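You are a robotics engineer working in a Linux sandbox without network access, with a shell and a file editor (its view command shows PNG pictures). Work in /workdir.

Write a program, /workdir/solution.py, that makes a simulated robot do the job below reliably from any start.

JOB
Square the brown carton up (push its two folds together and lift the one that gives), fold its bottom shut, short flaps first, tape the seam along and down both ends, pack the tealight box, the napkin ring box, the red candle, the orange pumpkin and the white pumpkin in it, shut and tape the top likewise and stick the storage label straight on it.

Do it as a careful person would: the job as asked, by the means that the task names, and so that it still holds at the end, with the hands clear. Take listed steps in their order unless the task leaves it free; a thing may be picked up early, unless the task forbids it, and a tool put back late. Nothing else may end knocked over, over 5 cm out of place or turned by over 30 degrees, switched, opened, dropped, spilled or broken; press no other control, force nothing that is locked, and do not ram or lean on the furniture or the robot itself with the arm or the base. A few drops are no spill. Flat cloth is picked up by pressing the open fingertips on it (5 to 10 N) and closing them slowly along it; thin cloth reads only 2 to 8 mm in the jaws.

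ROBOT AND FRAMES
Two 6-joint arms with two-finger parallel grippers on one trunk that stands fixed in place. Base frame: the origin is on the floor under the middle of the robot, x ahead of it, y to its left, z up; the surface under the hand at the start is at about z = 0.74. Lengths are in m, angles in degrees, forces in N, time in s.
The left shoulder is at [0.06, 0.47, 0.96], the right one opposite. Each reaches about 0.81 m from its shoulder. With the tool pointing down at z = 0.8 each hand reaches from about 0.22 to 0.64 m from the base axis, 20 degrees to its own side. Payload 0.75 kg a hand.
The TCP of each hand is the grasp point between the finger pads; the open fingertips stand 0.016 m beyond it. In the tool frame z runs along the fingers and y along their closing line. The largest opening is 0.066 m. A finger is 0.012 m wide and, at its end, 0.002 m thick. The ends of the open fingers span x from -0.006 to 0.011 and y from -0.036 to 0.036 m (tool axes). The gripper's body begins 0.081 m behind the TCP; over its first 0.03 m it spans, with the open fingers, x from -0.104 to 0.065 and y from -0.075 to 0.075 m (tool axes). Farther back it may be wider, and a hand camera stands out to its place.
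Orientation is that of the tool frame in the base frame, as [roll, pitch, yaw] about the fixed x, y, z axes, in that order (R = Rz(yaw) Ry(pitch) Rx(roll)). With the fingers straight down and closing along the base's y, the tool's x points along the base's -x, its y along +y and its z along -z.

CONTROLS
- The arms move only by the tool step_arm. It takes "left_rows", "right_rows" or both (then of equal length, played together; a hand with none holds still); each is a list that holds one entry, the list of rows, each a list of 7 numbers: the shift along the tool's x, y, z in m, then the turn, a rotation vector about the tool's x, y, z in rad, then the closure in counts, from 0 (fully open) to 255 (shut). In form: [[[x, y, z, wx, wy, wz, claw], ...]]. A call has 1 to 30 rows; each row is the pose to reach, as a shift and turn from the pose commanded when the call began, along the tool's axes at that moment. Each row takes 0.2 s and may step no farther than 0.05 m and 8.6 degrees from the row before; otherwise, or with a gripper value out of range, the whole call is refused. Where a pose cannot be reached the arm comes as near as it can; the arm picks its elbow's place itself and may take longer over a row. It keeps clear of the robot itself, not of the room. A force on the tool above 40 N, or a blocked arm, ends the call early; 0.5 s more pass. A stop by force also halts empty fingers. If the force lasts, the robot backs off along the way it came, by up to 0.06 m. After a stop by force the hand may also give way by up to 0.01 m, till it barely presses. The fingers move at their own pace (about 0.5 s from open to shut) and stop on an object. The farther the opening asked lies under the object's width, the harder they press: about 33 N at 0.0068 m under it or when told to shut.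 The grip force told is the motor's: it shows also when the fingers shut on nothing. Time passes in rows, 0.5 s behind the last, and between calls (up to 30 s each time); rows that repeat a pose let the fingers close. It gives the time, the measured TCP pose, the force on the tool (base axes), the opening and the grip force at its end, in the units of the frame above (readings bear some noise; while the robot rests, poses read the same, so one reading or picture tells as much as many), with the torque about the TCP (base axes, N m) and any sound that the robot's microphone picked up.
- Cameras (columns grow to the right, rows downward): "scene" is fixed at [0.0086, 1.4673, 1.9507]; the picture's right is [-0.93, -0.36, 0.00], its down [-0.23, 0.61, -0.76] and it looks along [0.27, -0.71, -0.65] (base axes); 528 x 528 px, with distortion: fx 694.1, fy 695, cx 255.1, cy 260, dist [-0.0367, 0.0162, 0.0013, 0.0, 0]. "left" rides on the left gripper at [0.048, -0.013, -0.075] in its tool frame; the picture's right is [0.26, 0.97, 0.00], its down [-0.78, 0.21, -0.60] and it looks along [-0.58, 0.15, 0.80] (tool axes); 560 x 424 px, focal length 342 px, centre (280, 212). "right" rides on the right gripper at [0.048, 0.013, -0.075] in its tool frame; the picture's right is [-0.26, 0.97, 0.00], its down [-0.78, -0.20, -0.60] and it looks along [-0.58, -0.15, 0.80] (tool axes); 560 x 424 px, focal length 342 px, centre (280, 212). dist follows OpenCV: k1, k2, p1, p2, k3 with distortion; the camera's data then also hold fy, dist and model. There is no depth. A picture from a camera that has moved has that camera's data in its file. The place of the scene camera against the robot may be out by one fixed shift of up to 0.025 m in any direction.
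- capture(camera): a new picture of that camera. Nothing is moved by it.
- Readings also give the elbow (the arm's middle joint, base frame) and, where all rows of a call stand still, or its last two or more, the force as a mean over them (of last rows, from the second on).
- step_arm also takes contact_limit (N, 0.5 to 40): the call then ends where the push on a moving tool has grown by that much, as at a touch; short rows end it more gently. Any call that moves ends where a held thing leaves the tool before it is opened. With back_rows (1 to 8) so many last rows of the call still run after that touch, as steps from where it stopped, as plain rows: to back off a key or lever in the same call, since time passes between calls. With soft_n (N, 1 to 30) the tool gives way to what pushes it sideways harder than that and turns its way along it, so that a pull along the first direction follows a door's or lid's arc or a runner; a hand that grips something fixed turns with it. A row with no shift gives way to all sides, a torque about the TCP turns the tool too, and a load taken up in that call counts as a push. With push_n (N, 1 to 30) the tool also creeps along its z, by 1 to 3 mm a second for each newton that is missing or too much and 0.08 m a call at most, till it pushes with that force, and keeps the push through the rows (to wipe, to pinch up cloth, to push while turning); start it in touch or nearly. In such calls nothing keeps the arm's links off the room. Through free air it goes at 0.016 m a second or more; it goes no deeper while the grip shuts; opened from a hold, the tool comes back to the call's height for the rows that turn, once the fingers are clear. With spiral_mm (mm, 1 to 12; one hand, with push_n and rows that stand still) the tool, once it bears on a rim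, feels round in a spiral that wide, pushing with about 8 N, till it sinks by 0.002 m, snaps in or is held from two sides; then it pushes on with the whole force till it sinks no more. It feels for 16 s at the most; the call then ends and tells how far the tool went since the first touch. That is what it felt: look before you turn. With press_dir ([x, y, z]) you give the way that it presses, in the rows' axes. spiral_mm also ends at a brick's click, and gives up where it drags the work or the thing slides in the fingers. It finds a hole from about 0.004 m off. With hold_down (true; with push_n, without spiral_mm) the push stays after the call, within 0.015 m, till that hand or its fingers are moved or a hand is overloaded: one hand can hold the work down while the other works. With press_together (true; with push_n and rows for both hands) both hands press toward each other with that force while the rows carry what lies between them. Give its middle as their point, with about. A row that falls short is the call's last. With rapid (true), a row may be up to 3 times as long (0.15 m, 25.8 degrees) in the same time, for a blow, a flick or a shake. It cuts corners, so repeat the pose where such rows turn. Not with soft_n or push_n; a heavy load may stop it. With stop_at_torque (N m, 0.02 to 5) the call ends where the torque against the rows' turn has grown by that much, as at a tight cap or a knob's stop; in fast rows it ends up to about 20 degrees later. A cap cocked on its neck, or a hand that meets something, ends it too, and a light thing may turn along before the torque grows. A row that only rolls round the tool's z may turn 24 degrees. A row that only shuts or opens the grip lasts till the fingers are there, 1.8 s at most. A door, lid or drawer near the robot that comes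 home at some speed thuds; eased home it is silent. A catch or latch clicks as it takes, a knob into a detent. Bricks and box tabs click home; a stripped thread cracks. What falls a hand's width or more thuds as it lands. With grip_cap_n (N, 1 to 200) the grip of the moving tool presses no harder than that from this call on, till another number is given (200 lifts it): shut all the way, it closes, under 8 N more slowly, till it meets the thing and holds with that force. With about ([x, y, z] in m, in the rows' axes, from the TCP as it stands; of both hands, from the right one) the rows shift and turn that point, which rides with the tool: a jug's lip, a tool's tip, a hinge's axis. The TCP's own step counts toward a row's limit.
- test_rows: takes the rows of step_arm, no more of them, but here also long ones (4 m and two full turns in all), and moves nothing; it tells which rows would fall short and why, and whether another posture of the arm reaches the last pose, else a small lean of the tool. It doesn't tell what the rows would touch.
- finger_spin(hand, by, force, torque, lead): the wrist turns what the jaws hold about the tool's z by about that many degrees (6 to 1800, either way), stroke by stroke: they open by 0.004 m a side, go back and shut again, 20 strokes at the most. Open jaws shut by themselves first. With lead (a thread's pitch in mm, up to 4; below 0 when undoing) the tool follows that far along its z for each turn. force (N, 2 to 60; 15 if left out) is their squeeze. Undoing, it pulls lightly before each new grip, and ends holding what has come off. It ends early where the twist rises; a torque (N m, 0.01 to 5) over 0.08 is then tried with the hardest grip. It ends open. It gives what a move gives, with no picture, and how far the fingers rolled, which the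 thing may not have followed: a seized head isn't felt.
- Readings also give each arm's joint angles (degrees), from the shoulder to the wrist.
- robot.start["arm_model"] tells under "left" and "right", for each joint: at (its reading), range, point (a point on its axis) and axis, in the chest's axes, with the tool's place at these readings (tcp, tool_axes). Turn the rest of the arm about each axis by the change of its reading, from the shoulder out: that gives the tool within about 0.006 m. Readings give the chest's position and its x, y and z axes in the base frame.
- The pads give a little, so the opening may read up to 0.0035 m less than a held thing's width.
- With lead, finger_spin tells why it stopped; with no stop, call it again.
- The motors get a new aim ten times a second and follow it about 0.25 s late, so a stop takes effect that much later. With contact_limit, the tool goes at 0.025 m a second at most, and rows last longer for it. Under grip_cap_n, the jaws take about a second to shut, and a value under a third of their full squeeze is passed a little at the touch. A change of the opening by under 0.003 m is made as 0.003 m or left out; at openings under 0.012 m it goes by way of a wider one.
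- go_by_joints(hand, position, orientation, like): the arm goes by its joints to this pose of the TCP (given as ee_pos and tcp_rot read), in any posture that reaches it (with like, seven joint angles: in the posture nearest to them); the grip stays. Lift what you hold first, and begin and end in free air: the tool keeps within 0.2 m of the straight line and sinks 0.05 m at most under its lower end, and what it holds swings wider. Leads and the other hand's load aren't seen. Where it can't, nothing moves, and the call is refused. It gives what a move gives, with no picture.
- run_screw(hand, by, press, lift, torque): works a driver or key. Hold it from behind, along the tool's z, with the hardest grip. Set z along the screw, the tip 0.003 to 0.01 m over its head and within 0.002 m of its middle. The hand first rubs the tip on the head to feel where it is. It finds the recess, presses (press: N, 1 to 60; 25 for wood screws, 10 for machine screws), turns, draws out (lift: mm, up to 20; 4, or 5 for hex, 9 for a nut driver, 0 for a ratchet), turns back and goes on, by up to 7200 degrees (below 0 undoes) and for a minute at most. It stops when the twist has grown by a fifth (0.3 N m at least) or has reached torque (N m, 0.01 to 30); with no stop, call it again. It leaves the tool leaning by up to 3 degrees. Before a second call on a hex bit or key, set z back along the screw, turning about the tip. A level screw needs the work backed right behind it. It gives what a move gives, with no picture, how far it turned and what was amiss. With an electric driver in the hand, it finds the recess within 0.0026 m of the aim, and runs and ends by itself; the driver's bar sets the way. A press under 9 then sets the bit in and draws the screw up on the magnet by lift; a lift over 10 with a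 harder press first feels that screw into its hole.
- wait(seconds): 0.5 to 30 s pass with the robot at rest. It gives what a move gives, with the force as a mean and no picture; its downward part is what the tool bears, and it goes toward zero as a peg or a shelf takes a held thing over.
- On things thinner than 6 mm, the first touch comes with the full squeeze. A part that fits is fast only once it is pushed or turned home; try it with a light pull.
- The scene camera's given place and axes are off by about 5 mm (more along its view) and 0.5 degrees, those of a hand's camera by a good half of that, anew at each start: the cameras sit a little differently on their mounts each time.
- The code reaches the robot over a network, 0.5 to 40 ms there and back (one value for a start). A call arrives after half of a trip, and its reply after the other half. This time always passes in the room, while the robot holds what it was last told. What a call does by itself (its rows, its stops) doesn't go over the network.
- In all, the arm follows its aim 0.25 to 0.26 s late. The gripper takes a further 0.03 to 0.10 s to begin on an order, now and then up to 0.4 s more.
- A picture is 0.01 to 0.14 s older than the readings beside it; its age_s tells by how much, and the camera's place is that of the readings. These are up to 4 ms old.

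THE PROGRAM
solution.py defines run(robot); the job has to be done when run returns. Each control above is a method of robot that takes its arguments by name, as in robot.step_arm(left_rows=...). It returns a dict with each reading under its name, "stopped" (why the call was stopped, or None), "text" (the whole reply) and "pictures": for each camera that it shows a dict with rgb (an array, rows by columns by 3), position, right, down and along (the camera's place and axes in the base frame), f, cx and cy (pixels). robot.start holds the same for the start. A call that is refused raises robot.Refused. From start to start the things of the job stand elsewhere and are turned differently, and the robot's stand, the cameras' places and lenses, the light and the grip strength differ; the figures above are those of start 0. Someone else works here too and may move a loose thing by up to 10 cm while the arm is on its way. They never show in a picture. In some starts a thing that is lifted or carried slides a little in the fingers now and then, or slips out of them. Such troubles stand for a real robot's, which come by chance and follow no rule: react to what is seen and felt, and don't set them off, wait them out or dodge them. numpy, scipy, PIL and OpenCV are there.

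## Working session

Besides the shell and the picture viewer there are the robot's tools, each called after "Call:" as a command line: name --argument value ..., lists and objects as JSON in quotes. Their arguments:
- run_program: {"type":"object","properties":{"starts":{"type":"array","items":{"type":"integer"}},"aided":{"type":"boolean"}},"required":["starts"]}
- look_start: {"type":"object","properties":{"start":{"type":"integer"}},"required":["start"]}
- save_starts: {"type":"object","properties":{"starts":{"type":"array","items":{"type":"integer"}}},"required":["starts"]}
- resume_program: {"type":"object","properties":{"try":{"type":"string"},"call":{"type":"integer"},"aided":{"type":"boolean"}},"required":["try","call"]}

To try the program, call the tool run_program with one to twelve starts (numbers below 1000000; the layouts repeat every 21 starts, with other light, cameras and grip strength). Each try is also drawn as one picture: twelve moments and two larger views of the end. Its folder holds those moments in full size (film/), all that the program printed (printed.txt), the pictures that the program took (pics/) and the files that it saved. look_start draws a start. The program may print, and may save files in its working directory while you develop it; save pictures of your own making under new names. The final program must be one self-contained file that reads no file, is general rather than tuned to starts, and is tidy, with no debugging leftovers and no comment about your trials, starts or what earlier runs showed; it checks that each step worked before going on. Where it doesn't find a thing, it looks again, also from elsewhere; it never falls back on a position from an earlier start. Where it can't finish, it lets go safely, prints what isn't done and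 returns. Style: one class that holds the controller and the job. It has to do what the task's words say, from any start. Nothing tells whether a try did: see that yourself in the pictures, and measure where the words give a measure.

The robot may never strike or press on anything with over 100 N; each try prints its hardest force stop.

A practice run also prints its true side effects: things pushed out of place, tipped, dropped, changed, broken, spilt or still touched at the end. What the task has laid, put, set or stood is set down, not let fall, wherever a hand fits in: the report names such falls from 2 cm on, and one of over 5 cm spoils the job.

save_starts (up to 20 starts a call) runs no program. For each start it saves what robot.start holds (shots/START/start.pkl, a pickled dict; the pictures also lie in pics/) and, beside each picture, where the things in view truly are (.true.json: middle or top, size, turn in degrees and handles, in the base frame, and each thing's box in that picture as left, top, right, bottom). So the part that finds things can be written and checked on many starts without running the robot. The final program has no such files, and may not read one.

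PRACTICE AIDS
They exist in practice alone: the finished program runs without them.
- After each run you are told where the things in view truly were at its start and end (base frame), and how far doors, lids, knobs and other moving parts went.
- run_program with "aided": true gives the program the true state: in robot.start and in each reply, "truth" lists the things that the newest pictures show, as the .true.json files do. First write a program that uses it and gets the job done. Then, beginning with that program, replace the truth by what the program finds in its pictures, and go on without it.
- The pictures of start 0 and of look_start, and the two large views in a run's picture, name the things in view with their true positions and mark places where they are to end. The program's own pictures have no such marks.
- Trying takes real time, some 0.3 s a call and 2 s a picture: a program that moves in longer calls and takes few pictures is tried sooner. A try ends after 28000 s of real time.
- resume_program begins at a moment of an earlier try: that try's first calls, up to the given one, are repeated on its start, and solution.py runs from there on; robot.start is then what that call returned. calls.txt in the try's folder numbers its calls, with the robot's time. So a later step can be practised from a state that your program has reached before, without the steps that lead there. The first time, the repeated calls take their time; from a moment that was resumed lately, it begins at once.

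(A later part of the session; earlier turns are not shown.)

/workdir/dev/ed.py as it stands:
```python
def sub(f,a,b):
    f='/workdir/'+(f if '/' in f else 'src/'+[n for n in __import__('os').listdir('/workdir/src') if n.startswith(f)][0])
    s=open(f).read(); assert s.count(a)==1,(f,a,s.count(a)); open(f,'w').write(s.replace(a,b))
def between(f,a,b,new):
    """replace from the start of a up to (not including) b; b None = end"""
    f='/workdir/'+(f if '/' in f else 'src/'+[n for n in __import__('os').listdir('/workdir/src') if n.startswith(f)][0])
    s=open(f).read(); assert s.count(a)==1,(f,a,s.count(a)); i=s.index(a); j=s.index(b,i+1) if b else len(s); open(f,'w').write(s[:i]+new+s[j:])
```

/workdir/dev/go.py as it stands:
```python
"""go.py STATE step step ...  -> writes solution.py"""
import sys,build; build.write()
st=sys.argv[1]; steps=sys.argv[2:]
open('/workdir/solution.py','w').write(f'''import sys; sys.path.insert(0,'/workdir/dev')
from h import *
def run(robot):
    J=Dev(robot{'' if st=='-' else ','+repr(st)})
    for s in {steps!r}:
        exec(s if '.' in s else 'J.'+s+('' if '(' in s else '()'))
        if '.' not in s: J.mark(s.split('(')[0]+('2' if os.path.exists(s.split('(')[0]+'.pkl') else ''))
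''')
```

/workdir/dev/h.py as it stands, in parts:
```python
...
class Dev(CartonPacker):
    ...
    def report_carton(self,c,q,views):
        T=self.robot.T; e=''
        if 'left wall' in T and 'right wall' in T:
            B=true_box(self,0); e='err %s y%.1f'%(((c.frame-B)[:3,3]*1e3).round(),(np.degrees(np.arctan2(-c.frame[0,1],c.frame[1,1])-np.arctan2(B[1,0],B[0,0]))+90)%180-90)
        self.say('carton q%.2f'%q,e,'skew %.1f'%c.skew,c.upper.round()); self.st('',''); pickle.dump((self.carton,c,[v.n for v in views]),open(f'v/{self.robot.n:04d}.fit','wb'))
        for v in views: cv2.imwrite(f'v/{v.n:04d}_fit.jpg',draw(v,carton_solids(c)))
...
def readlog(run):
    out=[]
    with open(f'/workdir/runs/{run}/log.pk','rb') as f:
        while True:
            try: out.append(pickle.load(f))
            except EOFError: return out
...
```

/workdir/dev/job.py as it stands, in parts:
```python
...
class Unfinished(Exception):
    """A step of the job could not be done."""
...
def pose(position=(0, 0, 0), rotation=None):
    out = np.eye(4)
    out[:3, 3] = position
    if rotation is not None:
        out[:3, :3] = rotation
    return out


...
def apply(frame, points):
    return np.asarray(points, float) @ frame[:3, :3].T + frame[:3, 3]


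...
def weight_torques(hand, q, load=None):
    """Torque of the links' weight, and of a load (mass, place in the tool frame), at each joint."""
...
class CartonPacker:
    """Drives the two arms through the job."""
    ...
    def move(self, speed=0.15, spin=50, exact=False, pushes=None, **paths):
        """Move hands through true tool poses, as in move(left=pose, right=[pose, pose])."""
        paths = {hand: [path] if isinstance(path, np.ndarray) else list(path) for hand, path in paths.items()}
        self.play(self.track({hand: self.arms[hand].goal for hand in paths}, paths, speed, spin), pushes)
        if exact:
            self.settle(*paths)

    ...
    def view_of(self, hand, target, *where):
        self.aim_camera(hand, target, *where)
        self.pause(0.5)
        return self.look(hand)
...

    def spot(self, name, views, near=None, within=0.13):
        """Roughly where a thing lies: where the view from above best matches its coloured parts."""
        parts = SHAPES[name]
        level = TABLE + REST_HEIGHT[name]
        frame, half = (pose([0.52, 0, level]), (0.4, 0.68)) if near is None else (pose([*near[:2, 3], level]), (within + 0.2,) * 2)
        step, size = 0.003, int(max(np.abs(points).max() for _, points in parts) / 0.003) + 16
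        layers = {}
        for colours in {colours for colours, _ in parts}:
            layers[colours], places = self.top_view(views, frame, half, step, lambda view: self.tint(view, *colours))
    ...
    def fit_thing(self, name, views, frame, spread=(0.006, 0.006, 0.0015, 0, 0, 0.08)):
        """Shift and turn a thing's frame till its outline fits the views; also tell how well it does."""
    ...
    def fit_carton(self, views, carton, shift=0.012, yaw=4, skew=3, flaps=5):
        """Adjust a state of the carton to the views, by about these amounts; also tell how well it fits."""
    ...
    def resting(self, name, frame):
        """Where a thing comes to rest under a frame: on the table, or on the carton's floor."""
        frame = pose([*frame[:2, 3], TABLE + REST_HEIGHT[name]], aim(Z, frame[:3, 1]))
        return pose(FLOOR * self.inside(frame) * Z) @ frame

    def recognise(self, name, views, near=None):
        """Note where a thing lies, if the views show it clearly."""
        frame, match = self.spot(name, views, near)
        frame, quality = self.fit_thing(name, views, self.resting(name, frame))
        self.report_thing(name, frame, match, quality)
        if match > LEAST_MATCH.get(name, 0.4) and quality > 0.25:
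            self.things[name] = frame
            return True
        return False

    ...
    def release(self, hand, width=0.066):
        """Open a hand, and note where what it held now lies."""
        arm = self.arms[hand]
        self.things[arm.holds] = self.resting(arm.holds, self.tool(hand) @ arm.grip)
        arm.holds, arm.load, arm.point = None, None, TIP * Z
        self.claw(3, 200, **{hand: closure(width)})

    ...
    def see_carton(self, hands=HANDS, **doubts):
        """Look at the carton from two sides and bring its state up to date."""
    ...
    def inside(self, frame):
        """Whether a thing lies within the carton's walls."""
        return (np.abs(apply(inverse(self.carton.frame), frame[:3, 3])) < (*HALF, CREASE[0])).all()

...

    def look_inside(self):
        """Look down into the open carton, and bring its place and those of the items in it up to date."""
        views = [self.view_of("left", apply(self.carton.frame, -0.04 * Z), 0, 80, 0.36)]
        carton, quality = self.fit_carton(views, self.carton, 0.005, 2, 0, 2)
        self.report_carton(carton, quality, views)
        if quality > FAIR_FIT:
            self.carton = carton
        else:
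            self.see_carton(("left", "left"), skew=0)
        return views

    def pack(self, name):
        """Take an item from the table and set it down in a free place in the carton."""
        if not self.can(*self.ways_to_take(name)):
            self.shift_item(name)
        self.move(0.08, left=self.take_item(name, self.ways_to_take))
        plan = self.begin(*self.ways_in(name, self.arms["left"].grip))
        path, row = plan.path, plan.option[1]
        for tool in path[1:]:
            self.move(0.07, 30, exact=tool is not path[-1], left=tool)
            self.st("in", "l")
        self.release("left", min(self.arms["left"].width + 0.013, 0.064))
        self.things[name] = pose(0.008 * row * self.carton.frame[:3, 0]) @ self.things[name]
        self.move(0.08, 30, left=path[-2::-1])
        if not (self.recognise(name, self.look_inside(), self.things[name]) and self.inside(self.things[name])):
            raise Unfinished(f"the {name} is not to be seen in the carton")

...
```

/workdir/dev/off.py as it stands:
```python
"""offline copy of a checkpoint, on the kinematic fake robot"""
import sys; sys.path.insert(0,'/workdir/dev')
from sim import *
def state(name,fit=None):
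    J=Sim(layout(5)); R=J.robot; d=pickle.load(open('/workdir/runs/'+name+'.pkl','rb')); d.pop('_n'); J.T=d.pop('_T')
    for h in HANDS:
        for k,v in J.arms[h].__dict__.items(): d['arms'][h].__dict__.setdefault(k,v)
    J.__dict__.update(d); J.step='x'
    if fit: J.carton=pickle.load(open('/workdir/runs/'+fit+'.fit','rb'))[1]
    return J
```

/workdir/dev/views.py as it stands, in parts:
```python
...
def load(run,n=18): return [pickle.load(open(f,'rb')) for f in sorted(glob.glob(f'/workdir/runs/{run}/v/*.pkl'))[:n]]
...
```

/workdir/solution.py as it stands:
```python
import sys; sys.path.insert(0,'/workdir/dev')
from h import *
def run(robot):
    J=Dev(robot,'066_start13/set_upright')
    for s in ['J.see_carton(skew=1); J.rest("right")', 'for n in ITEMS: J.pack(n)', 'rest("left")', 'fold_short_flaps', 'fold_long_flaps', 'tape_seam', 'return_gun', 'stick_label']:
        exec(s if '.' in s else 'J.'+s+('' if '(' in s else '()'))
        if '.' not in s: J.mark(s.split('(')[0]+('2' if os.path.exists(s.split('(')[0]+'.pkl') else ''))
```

View /tmp/a.png

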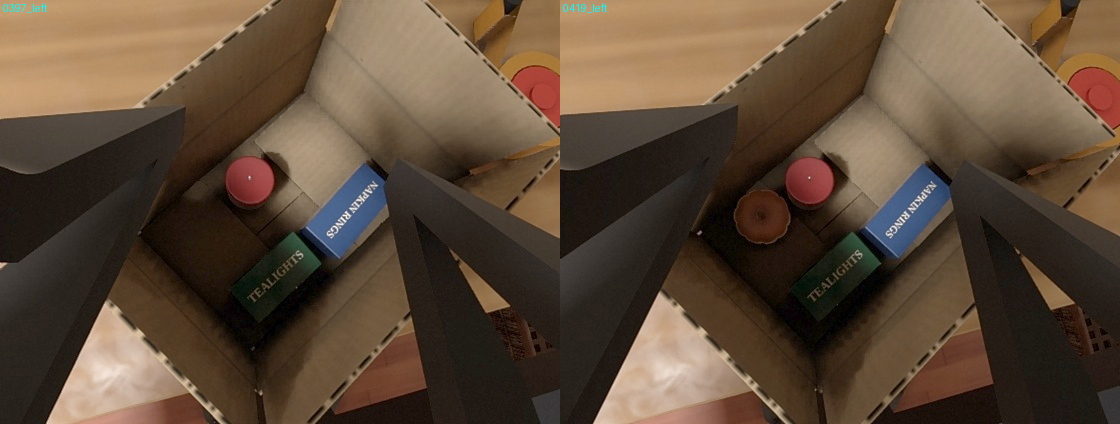

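```bash
cd /workdir/dev && grep -n "def look" -A22 ../src/20_calib.py; python3 - <<'E'
from ed import *
between('60','    def look_inside(self)','    def pack(self','''    def look_inside(self, name, near, within):
        """Look down into the open carton, bring its place up to date and tell whether an item shows in it, if only in the shade."""
        view = self.view_of("left", apply(self.carton.frame, -0.04 * Z), 0, 80, 0.36)
        carton, quality = self.fit_carton([view], self.carton, 0.005, 2, 0, 2)
        self.report_carton(carton, quality, [view])
        if quality < FAIR_FIT or gap(carton.frame, self.carton.frame)[0] > 0.004:
            self.see_carton(("left", "left"), skew=0)
        brighter = SimpleNamespace(**{**vars(view), "rgb": view.rgb * 2.2})
        return any(self.recognise(name, [picture], near, within) and self.inside(self.things[name]) for picture in (view, brighter))

''')
between('60','''        self.release("left", min(''',None,'''        if self.arms["left"].width < 0.034:
            raise Unfinished(f"the {name} is no longer in the hand")
        self.release("left", min(self.arms["left"].width + 0.013, 0.064))
        self.things[name] = pose(0.008 * row * self.carton.frame[:3, 0]) @ self.things[name]
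        self.move(0.08, 30, left=path[-2::-1])
        self.look_inside(name, self.things[name], 0.025)
''')
sub('35','def recognise(self, name, views, near=None):','def recognise(self, name, views, near=None, within=0.13):')
sub('35','self.spot(name, views, near)','self.spot(name, views, near, within)')
sub('30','near=None, within=0.13','near=None, within=0')
from off import *
J=state('066_start13/set_upright'); v=pickle.load(open('/workdir/runs/069_start13/v/0419_left.pkl','rb'))
for k in ITEMS: J.things.pop(k)
for g in (1,2.2):
    w=SimpleNamespace(**{**vars(v),'rgb':v.rgb*g,'tints':None})
    for k in ITEMS:
        f,m=CartonPacker.spot(J,k,[w],J.carton.frame,.13); f,q=CartonPacker.fit_thing(J,k,[w],J.resting(k,f)); print(g,k,f[:3,3],round(m,2),round(q,2))
E
```

```text
3:    def look(self, hand):
4-        """A picture from a hand's camera, with the camera's true pose."""
5-        shot = self.robot.capture(camera=hand)["pictures"][hand]
6-        arm = self.arms[hand]
7-        told = pose(shot["position"], aim(shot["along"], shot["down"])) @ inverse(camera_mount(hand))
8-        q = nearest_posture(hand, told, arm.read)[0]
9-        view = SimpleNamespace(hand=hand, q=q if np.abs(q - arm.read).max() < 0.03 else arm.read,
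10-                               rgb=np.asarray(shot["rgb"], np.uint8), f=shot["f"], tints=None,
11-                               centre=np.array([shot["cx"], shot["cy"]]) - 0.5)
12-        view.frame = self.tool_at(hand, view.q) @ arm.mount
13-        view.clear = self.past_arms(view, self.tool_at(hand, view.q), arm.width, self.arm_solids(OTHER[hand])[:9])
14-        return view
15-
16-    @staticmethod
17-    def past_arms(view, tool, width, solids):
18-        """The part of a hand's picture that its own fingers and some solids leave free."""
19-        fingers = finger_points(width)
20-        bodies = [apply(tool, fingers[side * fingers[:, 1] >= 0]) for side in (-1, 1)]
21-        bodies += [apply(frame, block_points(-half, half, 0.05)) for frame, half in solids]
22-        covered = np.zeros(view.rgb.shape[:2], np.uint8)
23-        for pixels, depth in [project(view, points) for points in bodies]:
24-            if (depth > 0.012).any():
25-                cv2.fillConvexPoly(covered, cv2.convexHull(pixels[depth > 0.012].astype(np.int32)), 1)
1 tealight box [0.3159 0.0006 0.7654] 0.85 0.78
1 napkin ring box [ 0.3623 -0.0888  0.7669] 0.86 0.68
1 red candle [0.4121 0.007  0.7659] 0.96 0.79
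1 orange pumpkin [0.3899 0.0594 0.7665] 0.03 0.29
1 white pumpkin [ 0.4194 -0.062   0.7668] 0.1 0.08
2.2 tealight box [0.316  0.0005 0.765 ] 0.85 0.79
2.2 napkin ring box [ 0.3624 -0.0887  0.7668] 0.77 0.69
2.2 red candle [0.4121 0.007  0.766 ] 0.95 0.75
2.2 orange pumpkin [0.3903 0.0589 0.7651] 0.63 0.62
2.2 white pumpkin [ 0.4001 -0.0585  0.7674] 0.09 0.26
```

```bash
cd /workdir/dev && python3 go.py 066_start13/set_upright 'J.see_carton(skew=1); J.rest("right")' 'for n in ITEMS: J.pack(n)' 'rest("left")' fold_short_flaps fold_long_flaps tape_seam return_gun stick_label
```

```text
(no output)
```

Call:
resume_program --try "066_start13" --call 327 --aided true

```text
start 13: the program crashed; ended at 1044 s after 303 calls; force stops 1, the hardest at 40 N; side effects: tape gun is still touched; picture: runs/070_start13/film.png
truly, at the start (base frame, m): brown carton middle [0.391, 0.14, 0.742], turned -94.0 degrees; tealight box middle [0.391, 0.502, 0.758], turned -53.0 degrees; brown carton inside top [0.342, 0.143, 0.828], turned -94.0 degrees; napkin ring box middle [0.628, 0.128, 0.76], turned 115.0 degrees; red candle middle [0.603, 0.229, 0.761], turned -4.0 degrees; orange pumpkin middle [0.509, 0.358, 0.762], turned 2.0 degrees; white pumpkin middle [0.293, 0.501, 0.762], turned -118.0 degrees; storage label middle [0.649, -0.373, 0.815], turned -125.0 degrees; brown carton back wall middle [0.379, -0.03, 0.752], turned to 178.0 degrees (shut 90.0, open 0.0); brown carton back bottom flap middle [0.281, -0.023, 0.752], turned to 0.0 degrees (shut 90.0, open 0.0); brown carton back top flap middle [0.478, -0.037, 0.752], turned to 0.0 degrees (shut 90.0, open 0.0); brown carton front bottom flap middle [0.293, 0.147, 0.742], turned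 to 0.0 degrees (shut 90.0, open 0.0); brown carton left wall middle [0.394, 0.175, 0.749], turned to 2.0 degrees (shut 90.0, open 0.0); brown carton left bottom flap middle [0.299, 0.181, 0.749], turned to 0.0 degrees (shut 90.0, open 0.0); brown carton front top flap middle [0.49, 0.133, 0.742], turned to 0.0 degrees (shut 90.0, open 0.0); brown carton left top flap middle [0.488, 0.168, 0.749], turned to 0.0 degrees (shut 90.0, open 0.0)
truly, at the end (base frame, m): brown carton middle [0.447, 0.029, 0.797], turned -60.0 degrees; red candle middle [0.408, 0.008, 0.764], turned 22.0 degrees; white pumpkin middle [0.448, -0.052, 0.77], turned -80.0 degrees; storage label middle [0.649, -0.373, 0.815], turned -125.0 degrees; red tape gun middle [0.257, 0.039, 1.034], turned -100.0 degrees; brown carton left top flap middle [0.336, 0.052, 0.849], turned to 90.0 degrees (shut 90.0, open 0.0); brown carton back top flap middle [0.337, -0.041, 0.853], turned to 90.2 degrees (shut 90.0, open 0.0); brown carton left wall middle [0.313, 0.089, 0.797], turned to 87.7 degrees (shut 90.0, open 0.0); brown carton front top flap middle [0.41, 0.008, 0.853], turned to 90.3 degrees (shut 90.0, open 0.0); brown carton back wall middle [0.3, -0.063, 0.797], turned to 92.3 degrees (shut 90.0, open 0.0); brown carton right top flap middle [0.411, -0.086, 0.849], turned to 90.0 degrees (shut 90.0, open 0.0); brown carton front bottom flap middle [0.41, 0.008, 0.742], turned to 90.0 degrees (shut 90.0, open 0.0); brown carton right wall middle [0.434, -0.123, 0.797], turned to 87.7 degrees (shut 90.0, open 0.0); brown carton right bottom flap middle [0.411, -0.086, 0.745], turned to 89.7 degrees (shut 90.0, open 0.0)
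truly, parts that move: brown carton back wall turns from 90 (shut) to 0 (open) degrees: 178 at the start, 92.2 to 178 on the way, 92.3 at the end; brown carton back bottom flap turns from 90 (shut) to 0 (open) degrees: 0 at the start, 0 to 90.2 on the way, 90.1 at the end; brown carton back top flap turns from 90 (shut) to 0 (open) degrees: 0 at the start, -0.1 to 90.3 on the way, 90.2 at the end; brown carton front bottom flap turns from 90 (shut) to 0 (open) degrees: 0 at the start, 0 to 90.2 on the way, 90 at the end; brown carton left wall turns from 90 (shut) to 0 (open) degrees: 2 at the start, 2 to 87.8 on the way, 87.7 at the end; brown carton left bottom flap turns from 90 (shut) to 0 (open) degrees: 0 at the start, 0 to 89.9 on the way, 89.7 at the end; brown carton front top flap turns from 90 (shut) to 0 (open) degrees: 0 at the start, -0.4 to 90.3 on the way, 90.3 at the end; brown carton left top flap turns from 90 (shut) to 0 (open) degrees: 0 at the start, -2.4 to 131.6 on the way, 90 at the end
resumed 327 548.0 548.0
[623] !! step_arm None ['heard: snap, rip']
[624] !! step_arm None ['heard: snap']
[628] !! step_arm stopped in row 15 (right hand): the force on the tool passed its limit at 40 N (the readings are from after the stop); the commanded pose is now the measured one []
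Traceback (most recent call last):
  File "solution.py", line 6, in run
    exec(s if '.' in s else 'J.'+s+('' if '(' in s else '()'))
    ~~~~^^^^^^^^^^^^^^^^^^^^^^^^^^^^^^^^^^^^^^^^^^^^^^^^^^^^^^
  File "<string>", line 1, in <module>
  File "/workdir/dev/job.py", line 1561, in tape_seam
    self.draw_in_gun()
    ~~~~~~~~~~~~~~~~^^
  File "/workdir/dev/job.py", line 1570, in draw_in_gun
    self.swing(right=np.radians([[*q[:2], 20, *q[3:]], [*q[:2], 20, 85, -102, -150], [q[0], 15, 70, 85, -102, -120]]))
    ~~~~~~~~~~^^^^^^^^^^^^^^^^^^^^^^^^^^^^^^^^^^^^^^^^^^^^^^^^^^^^^^^^^^^^^^^^^^^^^^^^^^^^^^^^^^^^^^^^^^^^^^^^^^^^^^^^
  File "/workdir/dev/job.py", line 569, in swing
    self.play(tracks)
    ~~~~~~~~~^^^^^^^^
  File "/workdir/dev/job.py", line 511, in play
    raise Unfinished(f"a move fell short: {reply['stopped'] or 'out of reach'}")
job.Unfinished: a move fell short: stopped in row 15 (right hand): the force on the tool passed its limit at 40 N (the readings are from after the stop); the commanded pose is now the measured one
```

```bash
cd /workdir/runs/070_start13; grep -E "see|grasp|carton q|MARK|label|laid|!!|gun fit" log.txt | cut -c1-130 | tail -42
```

```text
[337 562s] see tealight box m0.85 q0.68 [-1.  3. -3.] y0
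[339 564s] see tealight box m0.00 q0.89 [-0.  3. -4.] y0
[341 570s] grasp tealight box 0.041 9.0
[356 594s] carton q0.66 err [-0.  4.  3.] y-0.4 skew 2.5 [ 1.  1. -0. -0.]
[356 594s] see tealight box m0.67 q0.78 [-3.  1.  1.] y-0
[359 599s] see napkin ring box m0.84 q0.90 [-1.  2. -2.] y1
[363 603s] see napkin ring box m0.00 q0.78 [-1.  2. -2.] y0
[366 609s] grasp napkin ring box 0.0445 8.6
[376 629s] carton q0.61 err [-1.  3.  3.] y-0.2 skew 2.5 [ 2. -0.  0.  1.]
[376 629s] see napkin ring box m0.90 q0.74 [-2.  1. -1.] y-0
[379 634s] see red candle m0.93 q0.84 [ 0.  3. -2.] y4
[383 640s] see red candle m0.00 q0.81 [-1.  3. -2.] y4
[385 644s] grasp red candle 0.0468 9.1
[397 669s] carton q0.64 err [0. 3. 5.] y-0.3 skew 2.5 [2. 0. 1. 1.]
[397 669s] see red candle m0.99 q0.80 [-1.  3.  2.] y-23
[400 674s] see orange pumpkin m0.88 q0.71 [-3.  3. -3.] y-2
[402 678s] see orange pumpkin m0.00 q0.54 [-1.  2. -3.] y-2
[404 683s] grasp orange pumpkin 0.0527 9.7
[418 707s] carton q0.60 err [-0.  3.  5.] y-0.1 skew 2.5 [ 2. -1.  1.  1.]
[424 715s] carton q0.59 err [-1.  3.  3.] y-0.1 skew 2.5 [ 0. -1.  0. -2.]
[424 715s] see orange pumpkin m0.03 q0.27 [-1.  2. -3.] y-34
[424 715s] see orange pumpkin m0.54 q0.60 [-2.  2. -3.] y-34
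[427 723s] see white pumpkin m0.88 q0.54 [-1.  4. -3.] y28
[432 728s] see white pumpkin m0.00 q0.57 [-2.  4. -0.] y28
[435 732s] grasp white pumpkin 0.0526 9.4
[447 758s] carton q0.59 err [0. 2. 3.] y-0.2 skew 2.5 [ 1. -3.  0.  0.]
[447 758s] see white pumpkin m0.90 q0.68 [-3.  4.  2.] y-10
[449 765s] MARK rest
[455 771s] carton q0.57 err [-1.  3.  1.] y0.1 skew 2.2 [ 0. -0. -1. -1.]
[476 815s] carton q0.61 err [-1.  3.  1.] y-0.1 skew 2.5 [ 1. 79. -1. 75.]
[477 817s] MARK fold_short_flaps
[522 892s] carton q0.62 err [-1.  2.  0.] y-0.1 skew 2.3 [53. 88. 53. 88.]
[523 894s] MARK fold_long_flaps
[526 897s] see tape gun m1.60 q0.76 [-9. -2.  5.] y0
[528 901s] see tape gun m0.00 q0.62 [-7. -2.  4.] y0
[531 906s] grasp tape gun 0.0218 32.8
[540 926s] gun fit q0.37 [  2.  -1. -10.] [ 0.1 -0.9 -0.3]
[546 934s] carton q0.61 err [0. 2. 1.] y-0.0 skew 2.4 [53. 88. 53. 89.]
[623] !! step_arm None ['heard: snap, rip']
[623 1030s] laid [1 0 1 0 1 1 0 1 1 1 1 1 1 1 0 1 1 1 1 1 0 1 1]
[624] !! step_arm None ['heard: snap']
[628] !! step_arm stopped in row 15 (right hand): the force on the tool passed its limit at 40 N (the readings are from after the 
```

```bash
cd /workdir/runs/070_start13; tail -50 log.txt | cut -c1-130; cd ../../dev; python3 - <<'E'
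from h import *
for l in readlog('070_start13')[-8:]:
    a=l['right']; print(a[0],np.degrees(a[3]).round(),np.degrees(a[4]).round(),a[6],weight_torques('right',a[3],(.5,[0,0,0]))[1].round(1))
for l in readlog('065_start13'):
    a=l['right']
    if 273<a[0]<279: print(a[0],np.degrees(a[3]).round(),np.degrees(a[4]).round(),a[6])
E
```

```text
[526 897s] see tape gun m1.60 q0.76 [-9. -2.  5.] y0
[526 897s] plan right take [55, 0] 21
[528 901s] see tape gun m0.00 q0.62 [-7. -2.  4.] y0
[531 906s] grasp tape gun 0.0218 32.8
[531 906s] plan right lift [25, 0] 10
[532 910s]  [   7 -372  136] true [  10 -370  133] sw [0 0] w21.8 F7 q2 -2.0 
[532 910s] plan right show [-0.17] 50
[540 926s] gun fit q0.37 [  2.  -1. -10.] [ 0.1 -0.9 -0.3]
[540 926s]  [   6 -166  229] true [   4 -169  223] sw [1 0] w21.8 F8 q2 -2.0 
[546 934s] carton q0.61 err [0. 2. 1.] y-0.0 skew 2.4 [53. 88. 53. 89.]
[546 934s]  btf=53.2 ftf=53.1 ltf=88.9 rtf=88.9 rw=87.8 C(449 27 797 y-60 t90)
[546 934s] plan right roll [-40, 55] 16
[547 939s] plan left bear [0, 0.06, 90, 30] 50
[553 947s] hold btf=90.2 ftf=90.2 ltf=89.9 lw=87.8 rtf=89.9 C(447 29 797 y-60 t90) |l e-2,0,0 F-3.4,5.1,19 w65.2 |r e0,-1,-2 F-12.
[557 951s] learn [  -1 -131   29] true [  -2 -136   24] sw [1 0] w21.8 F5 q2 -0.5 
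[562 958s] 4.8 [  -1 -135   10] true [   0 -136    3] sw [1 2] w21.8 F11 q2 -1.8 rip
[566 962s] 4.8 [  -1 -134   19] true [  -3 -135   12] sw [1 2] w21.8 F12 q2 -2.0 
[571 967s] 4.8 [  -1 -134   30] true [  -3 -135   23] sw [1 2] w21.8 F12 q2 -1.9 rip
[575 970s] 4.8 [  -2 -133   41] true [  -4 -134   33] sw [1 2] w21.8 F12 q2 -1.6 
[579 974s] 4.8 [  -2 -132   51] true [  -2 -136   42] sw [1 3] w22.0 F11 q2 -1.7 rip
[584 980s] 5 [  -1 -128   66] true [  -2 -132   59] sw [1 2] w21.8 F6 q2 -0.1 rip
[589 987s] learn [   2 -116   73] true [   0 -117   67] sw [1 0] w21.8 F6 q2 0.2 rip
[590 988s] 0.0 [  -3 -114   69] true [  -4 -117   67] sw [1 1] w21.8 F2 q2 -0.9 rip
[591 989s] 0.0 [  -1 -100   69] true [  -1 -101   68] sw [1 0] w21.8 F9 q2 0.5 
[592 990s] 0.3 [ -2 -83  69] true [ -5 -84  68] sw [0 0] w21.8 F8 q2 0.6 rip
[593 992s] 0.5 [ -3 -61  69] true [ -6 -64  68] sw [1 0] w21.8 F8 q2 0.7 rip
[594 993s] 0.4 [ -2 -43  69] true [ -5 -46  67] sw [0 0] w21.8 F8 q2 0.5 rip
[595 994s] 0.2 [ -1 -28  69] true [ -2 -30  68] sw [1 0] w21.8 F8 q2 0.5 rip
[596 996s] 0.3 [-1 -9 69] true [ -3 -12  68] sw [1 0] w21.8 F8 q2 0.5 rip
[596 996s] plan left bear [0.06, 0.05, 45, 50] 19
[601 1002s] hold btf=90.3 ftf=90.3 ltf=90.0 lw=87.7 rtf=90.0 C(447 29 797 y-60 t90) |l e2,-2,1 F2.2,-2.4,13 w29.5 |r e1,3,-1 F3.2,
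[602 1003s] 0.0 [ 0  5 68] true [-2  3 68] sw [1 0] w21.8 F7 q2 0.4 rip
[603 1005s] 0.3 [-1 25 68] true [-4 24 67] sw [0 0] w21.8 F8 q2 0.5 rip
[604 1006s] 0.2 [-3 43 68] true [-3 41 68] sw [1 0] w21.8 F9 q2 0.6 
[605 1007s] 0.0 [ 0 56 68] true [-2 54 68] sw [1 0] w21.8 F9 q2 0.3 rip
[606 1009s] 0.2 [ 0 73 68] true [-3 71 68] sw [0 0] w21.8 F8 q2 0.3 rip
[607 1010s] 0.4 [-1 95 68] true [-2 92 67] sw [1 1] w21.8 F7 q2 0.1 rip
[608 1011s] 0.0 [  1 106  68] true [ -1 104  68] sw [1 0] w21.8 F7 q2 0.3 rip
[612 1015s] 7 [ -2 116  68] true [ -3 114  68] sw [0 0] w21.8 F8 q2 0.4 
[616 1021s] 5 [  2 129  63] true [  1 129  60] sw [ 0 -1] w21.8 F6 q2 -0.3 
[620 1027s] 0.0 [  7 120  51] true [  4 136  32] sw [-1 -8] w23.6 F5 q2 -1.1 rip
[621 1028s] 0.0 [  6 118  42] true [  4 134  22] sw [ 0 -8] w23.6 F5 q2 -1.2 
[622 1029s] 0.0 [  7 118  33] true [  4 135  13] sw [-1 -8] w23.6 F3 q2 -0.6 rip
[623] !! step_arm None ['heard: snap, rip']
[623 1030s] 0.1 [  7 118  20] true [  4 134  -1] sw [-1 -8] w23.6 F3 q2 -0.5 snap, rip
[623 1030s] laid [1 0 1 0 1 1 0 1 1 1 1 1 1 1 0 1 1 1 1 1 0 1 1]
[624] !! step_arm None ['heard: snap']
[624 1032s]  [  5 119  16] true [  6 142  -3] sw [ 0 -9] w23.8 F4 q2 -1.4 snap
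[625 1034s]  [ -2 176  17] true [ -2 202   2] sw [ 0 -9] w23.8 F7 q2 -1.7 snap
[628] !! step_arm stopped in row 15 (right hand): the force on the tool passed its limit at 40 N (the readings are from after the 
623 [  90.   63.   46.   78.  -64. -124.] [  92.   63.   46.   78.  -63. -124.] [-2.8 -2.  -0.9] 12.9
624 [  89.   64.   40.   82.  -69. -120.] [  90.   63.   40.   83.  -68. -119.] [-1.9  0.7 -4.1] 12.9
625 [  91.   64.   37.   84.  -65. -116.] [  91.   63.   36.   84.  -65. -117.] [-0.1 -4.  -5.9] 13.0
626 [  91.   64.   37.   84.  -65. -116.] [  91.   63.   36.   84.  -65. -117.] [ 0.1 -4.6 -5.1] 13.0
627 [  91.   64.   37.   84.  -65. -116.] [  91.   63.   36.   84.  -65. -117.] [ 0.5 -4.8 -4.9] 13.0
628 [  91.   64.   24.   85. -102. -146.] [  91.   22.   63.   85. -102. -124.] [-0.2 -8.2 -3.7] 12.0
629 [  91.   64.   24.   85. -102. -145.] [  91.   22.   63.   85. -102. -124.] [-0.6 -9.5 -3.6] 12.0
630 [  91.   64.   25.   85. -102. -144.] [  91.   64.   24.   85. -102. -145.] [ 0.  10.4 -4.5] 12.0
274 [  92.   55.   38.   88.  -63. -129.] [  92.   54.   38.   89.  -63. -129.] [-0.7 -6.4 -5.1]
275 [  92.   55.   38.   88.  -63. -129.] [  92.   54.   38.   89.  -63. -129.] [ 0.3 -6.  -5. ]
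276 [  92.   17.   68.   85. -102. -121.] [  92.   17.   67.   85. -102. -122.] [ 0.1  9.1 -2.1]
277 [  92.   15.   70.   85. -102. -120.] [  92.   15.   70.   85. -102. -120.] [-0.8  8.8 -2.8]
278 [  92.   15.   70.   85. -102. -119.] [  92.   15.   70.   85. -102. -120.] [-1.   9.2 -2.3]
```

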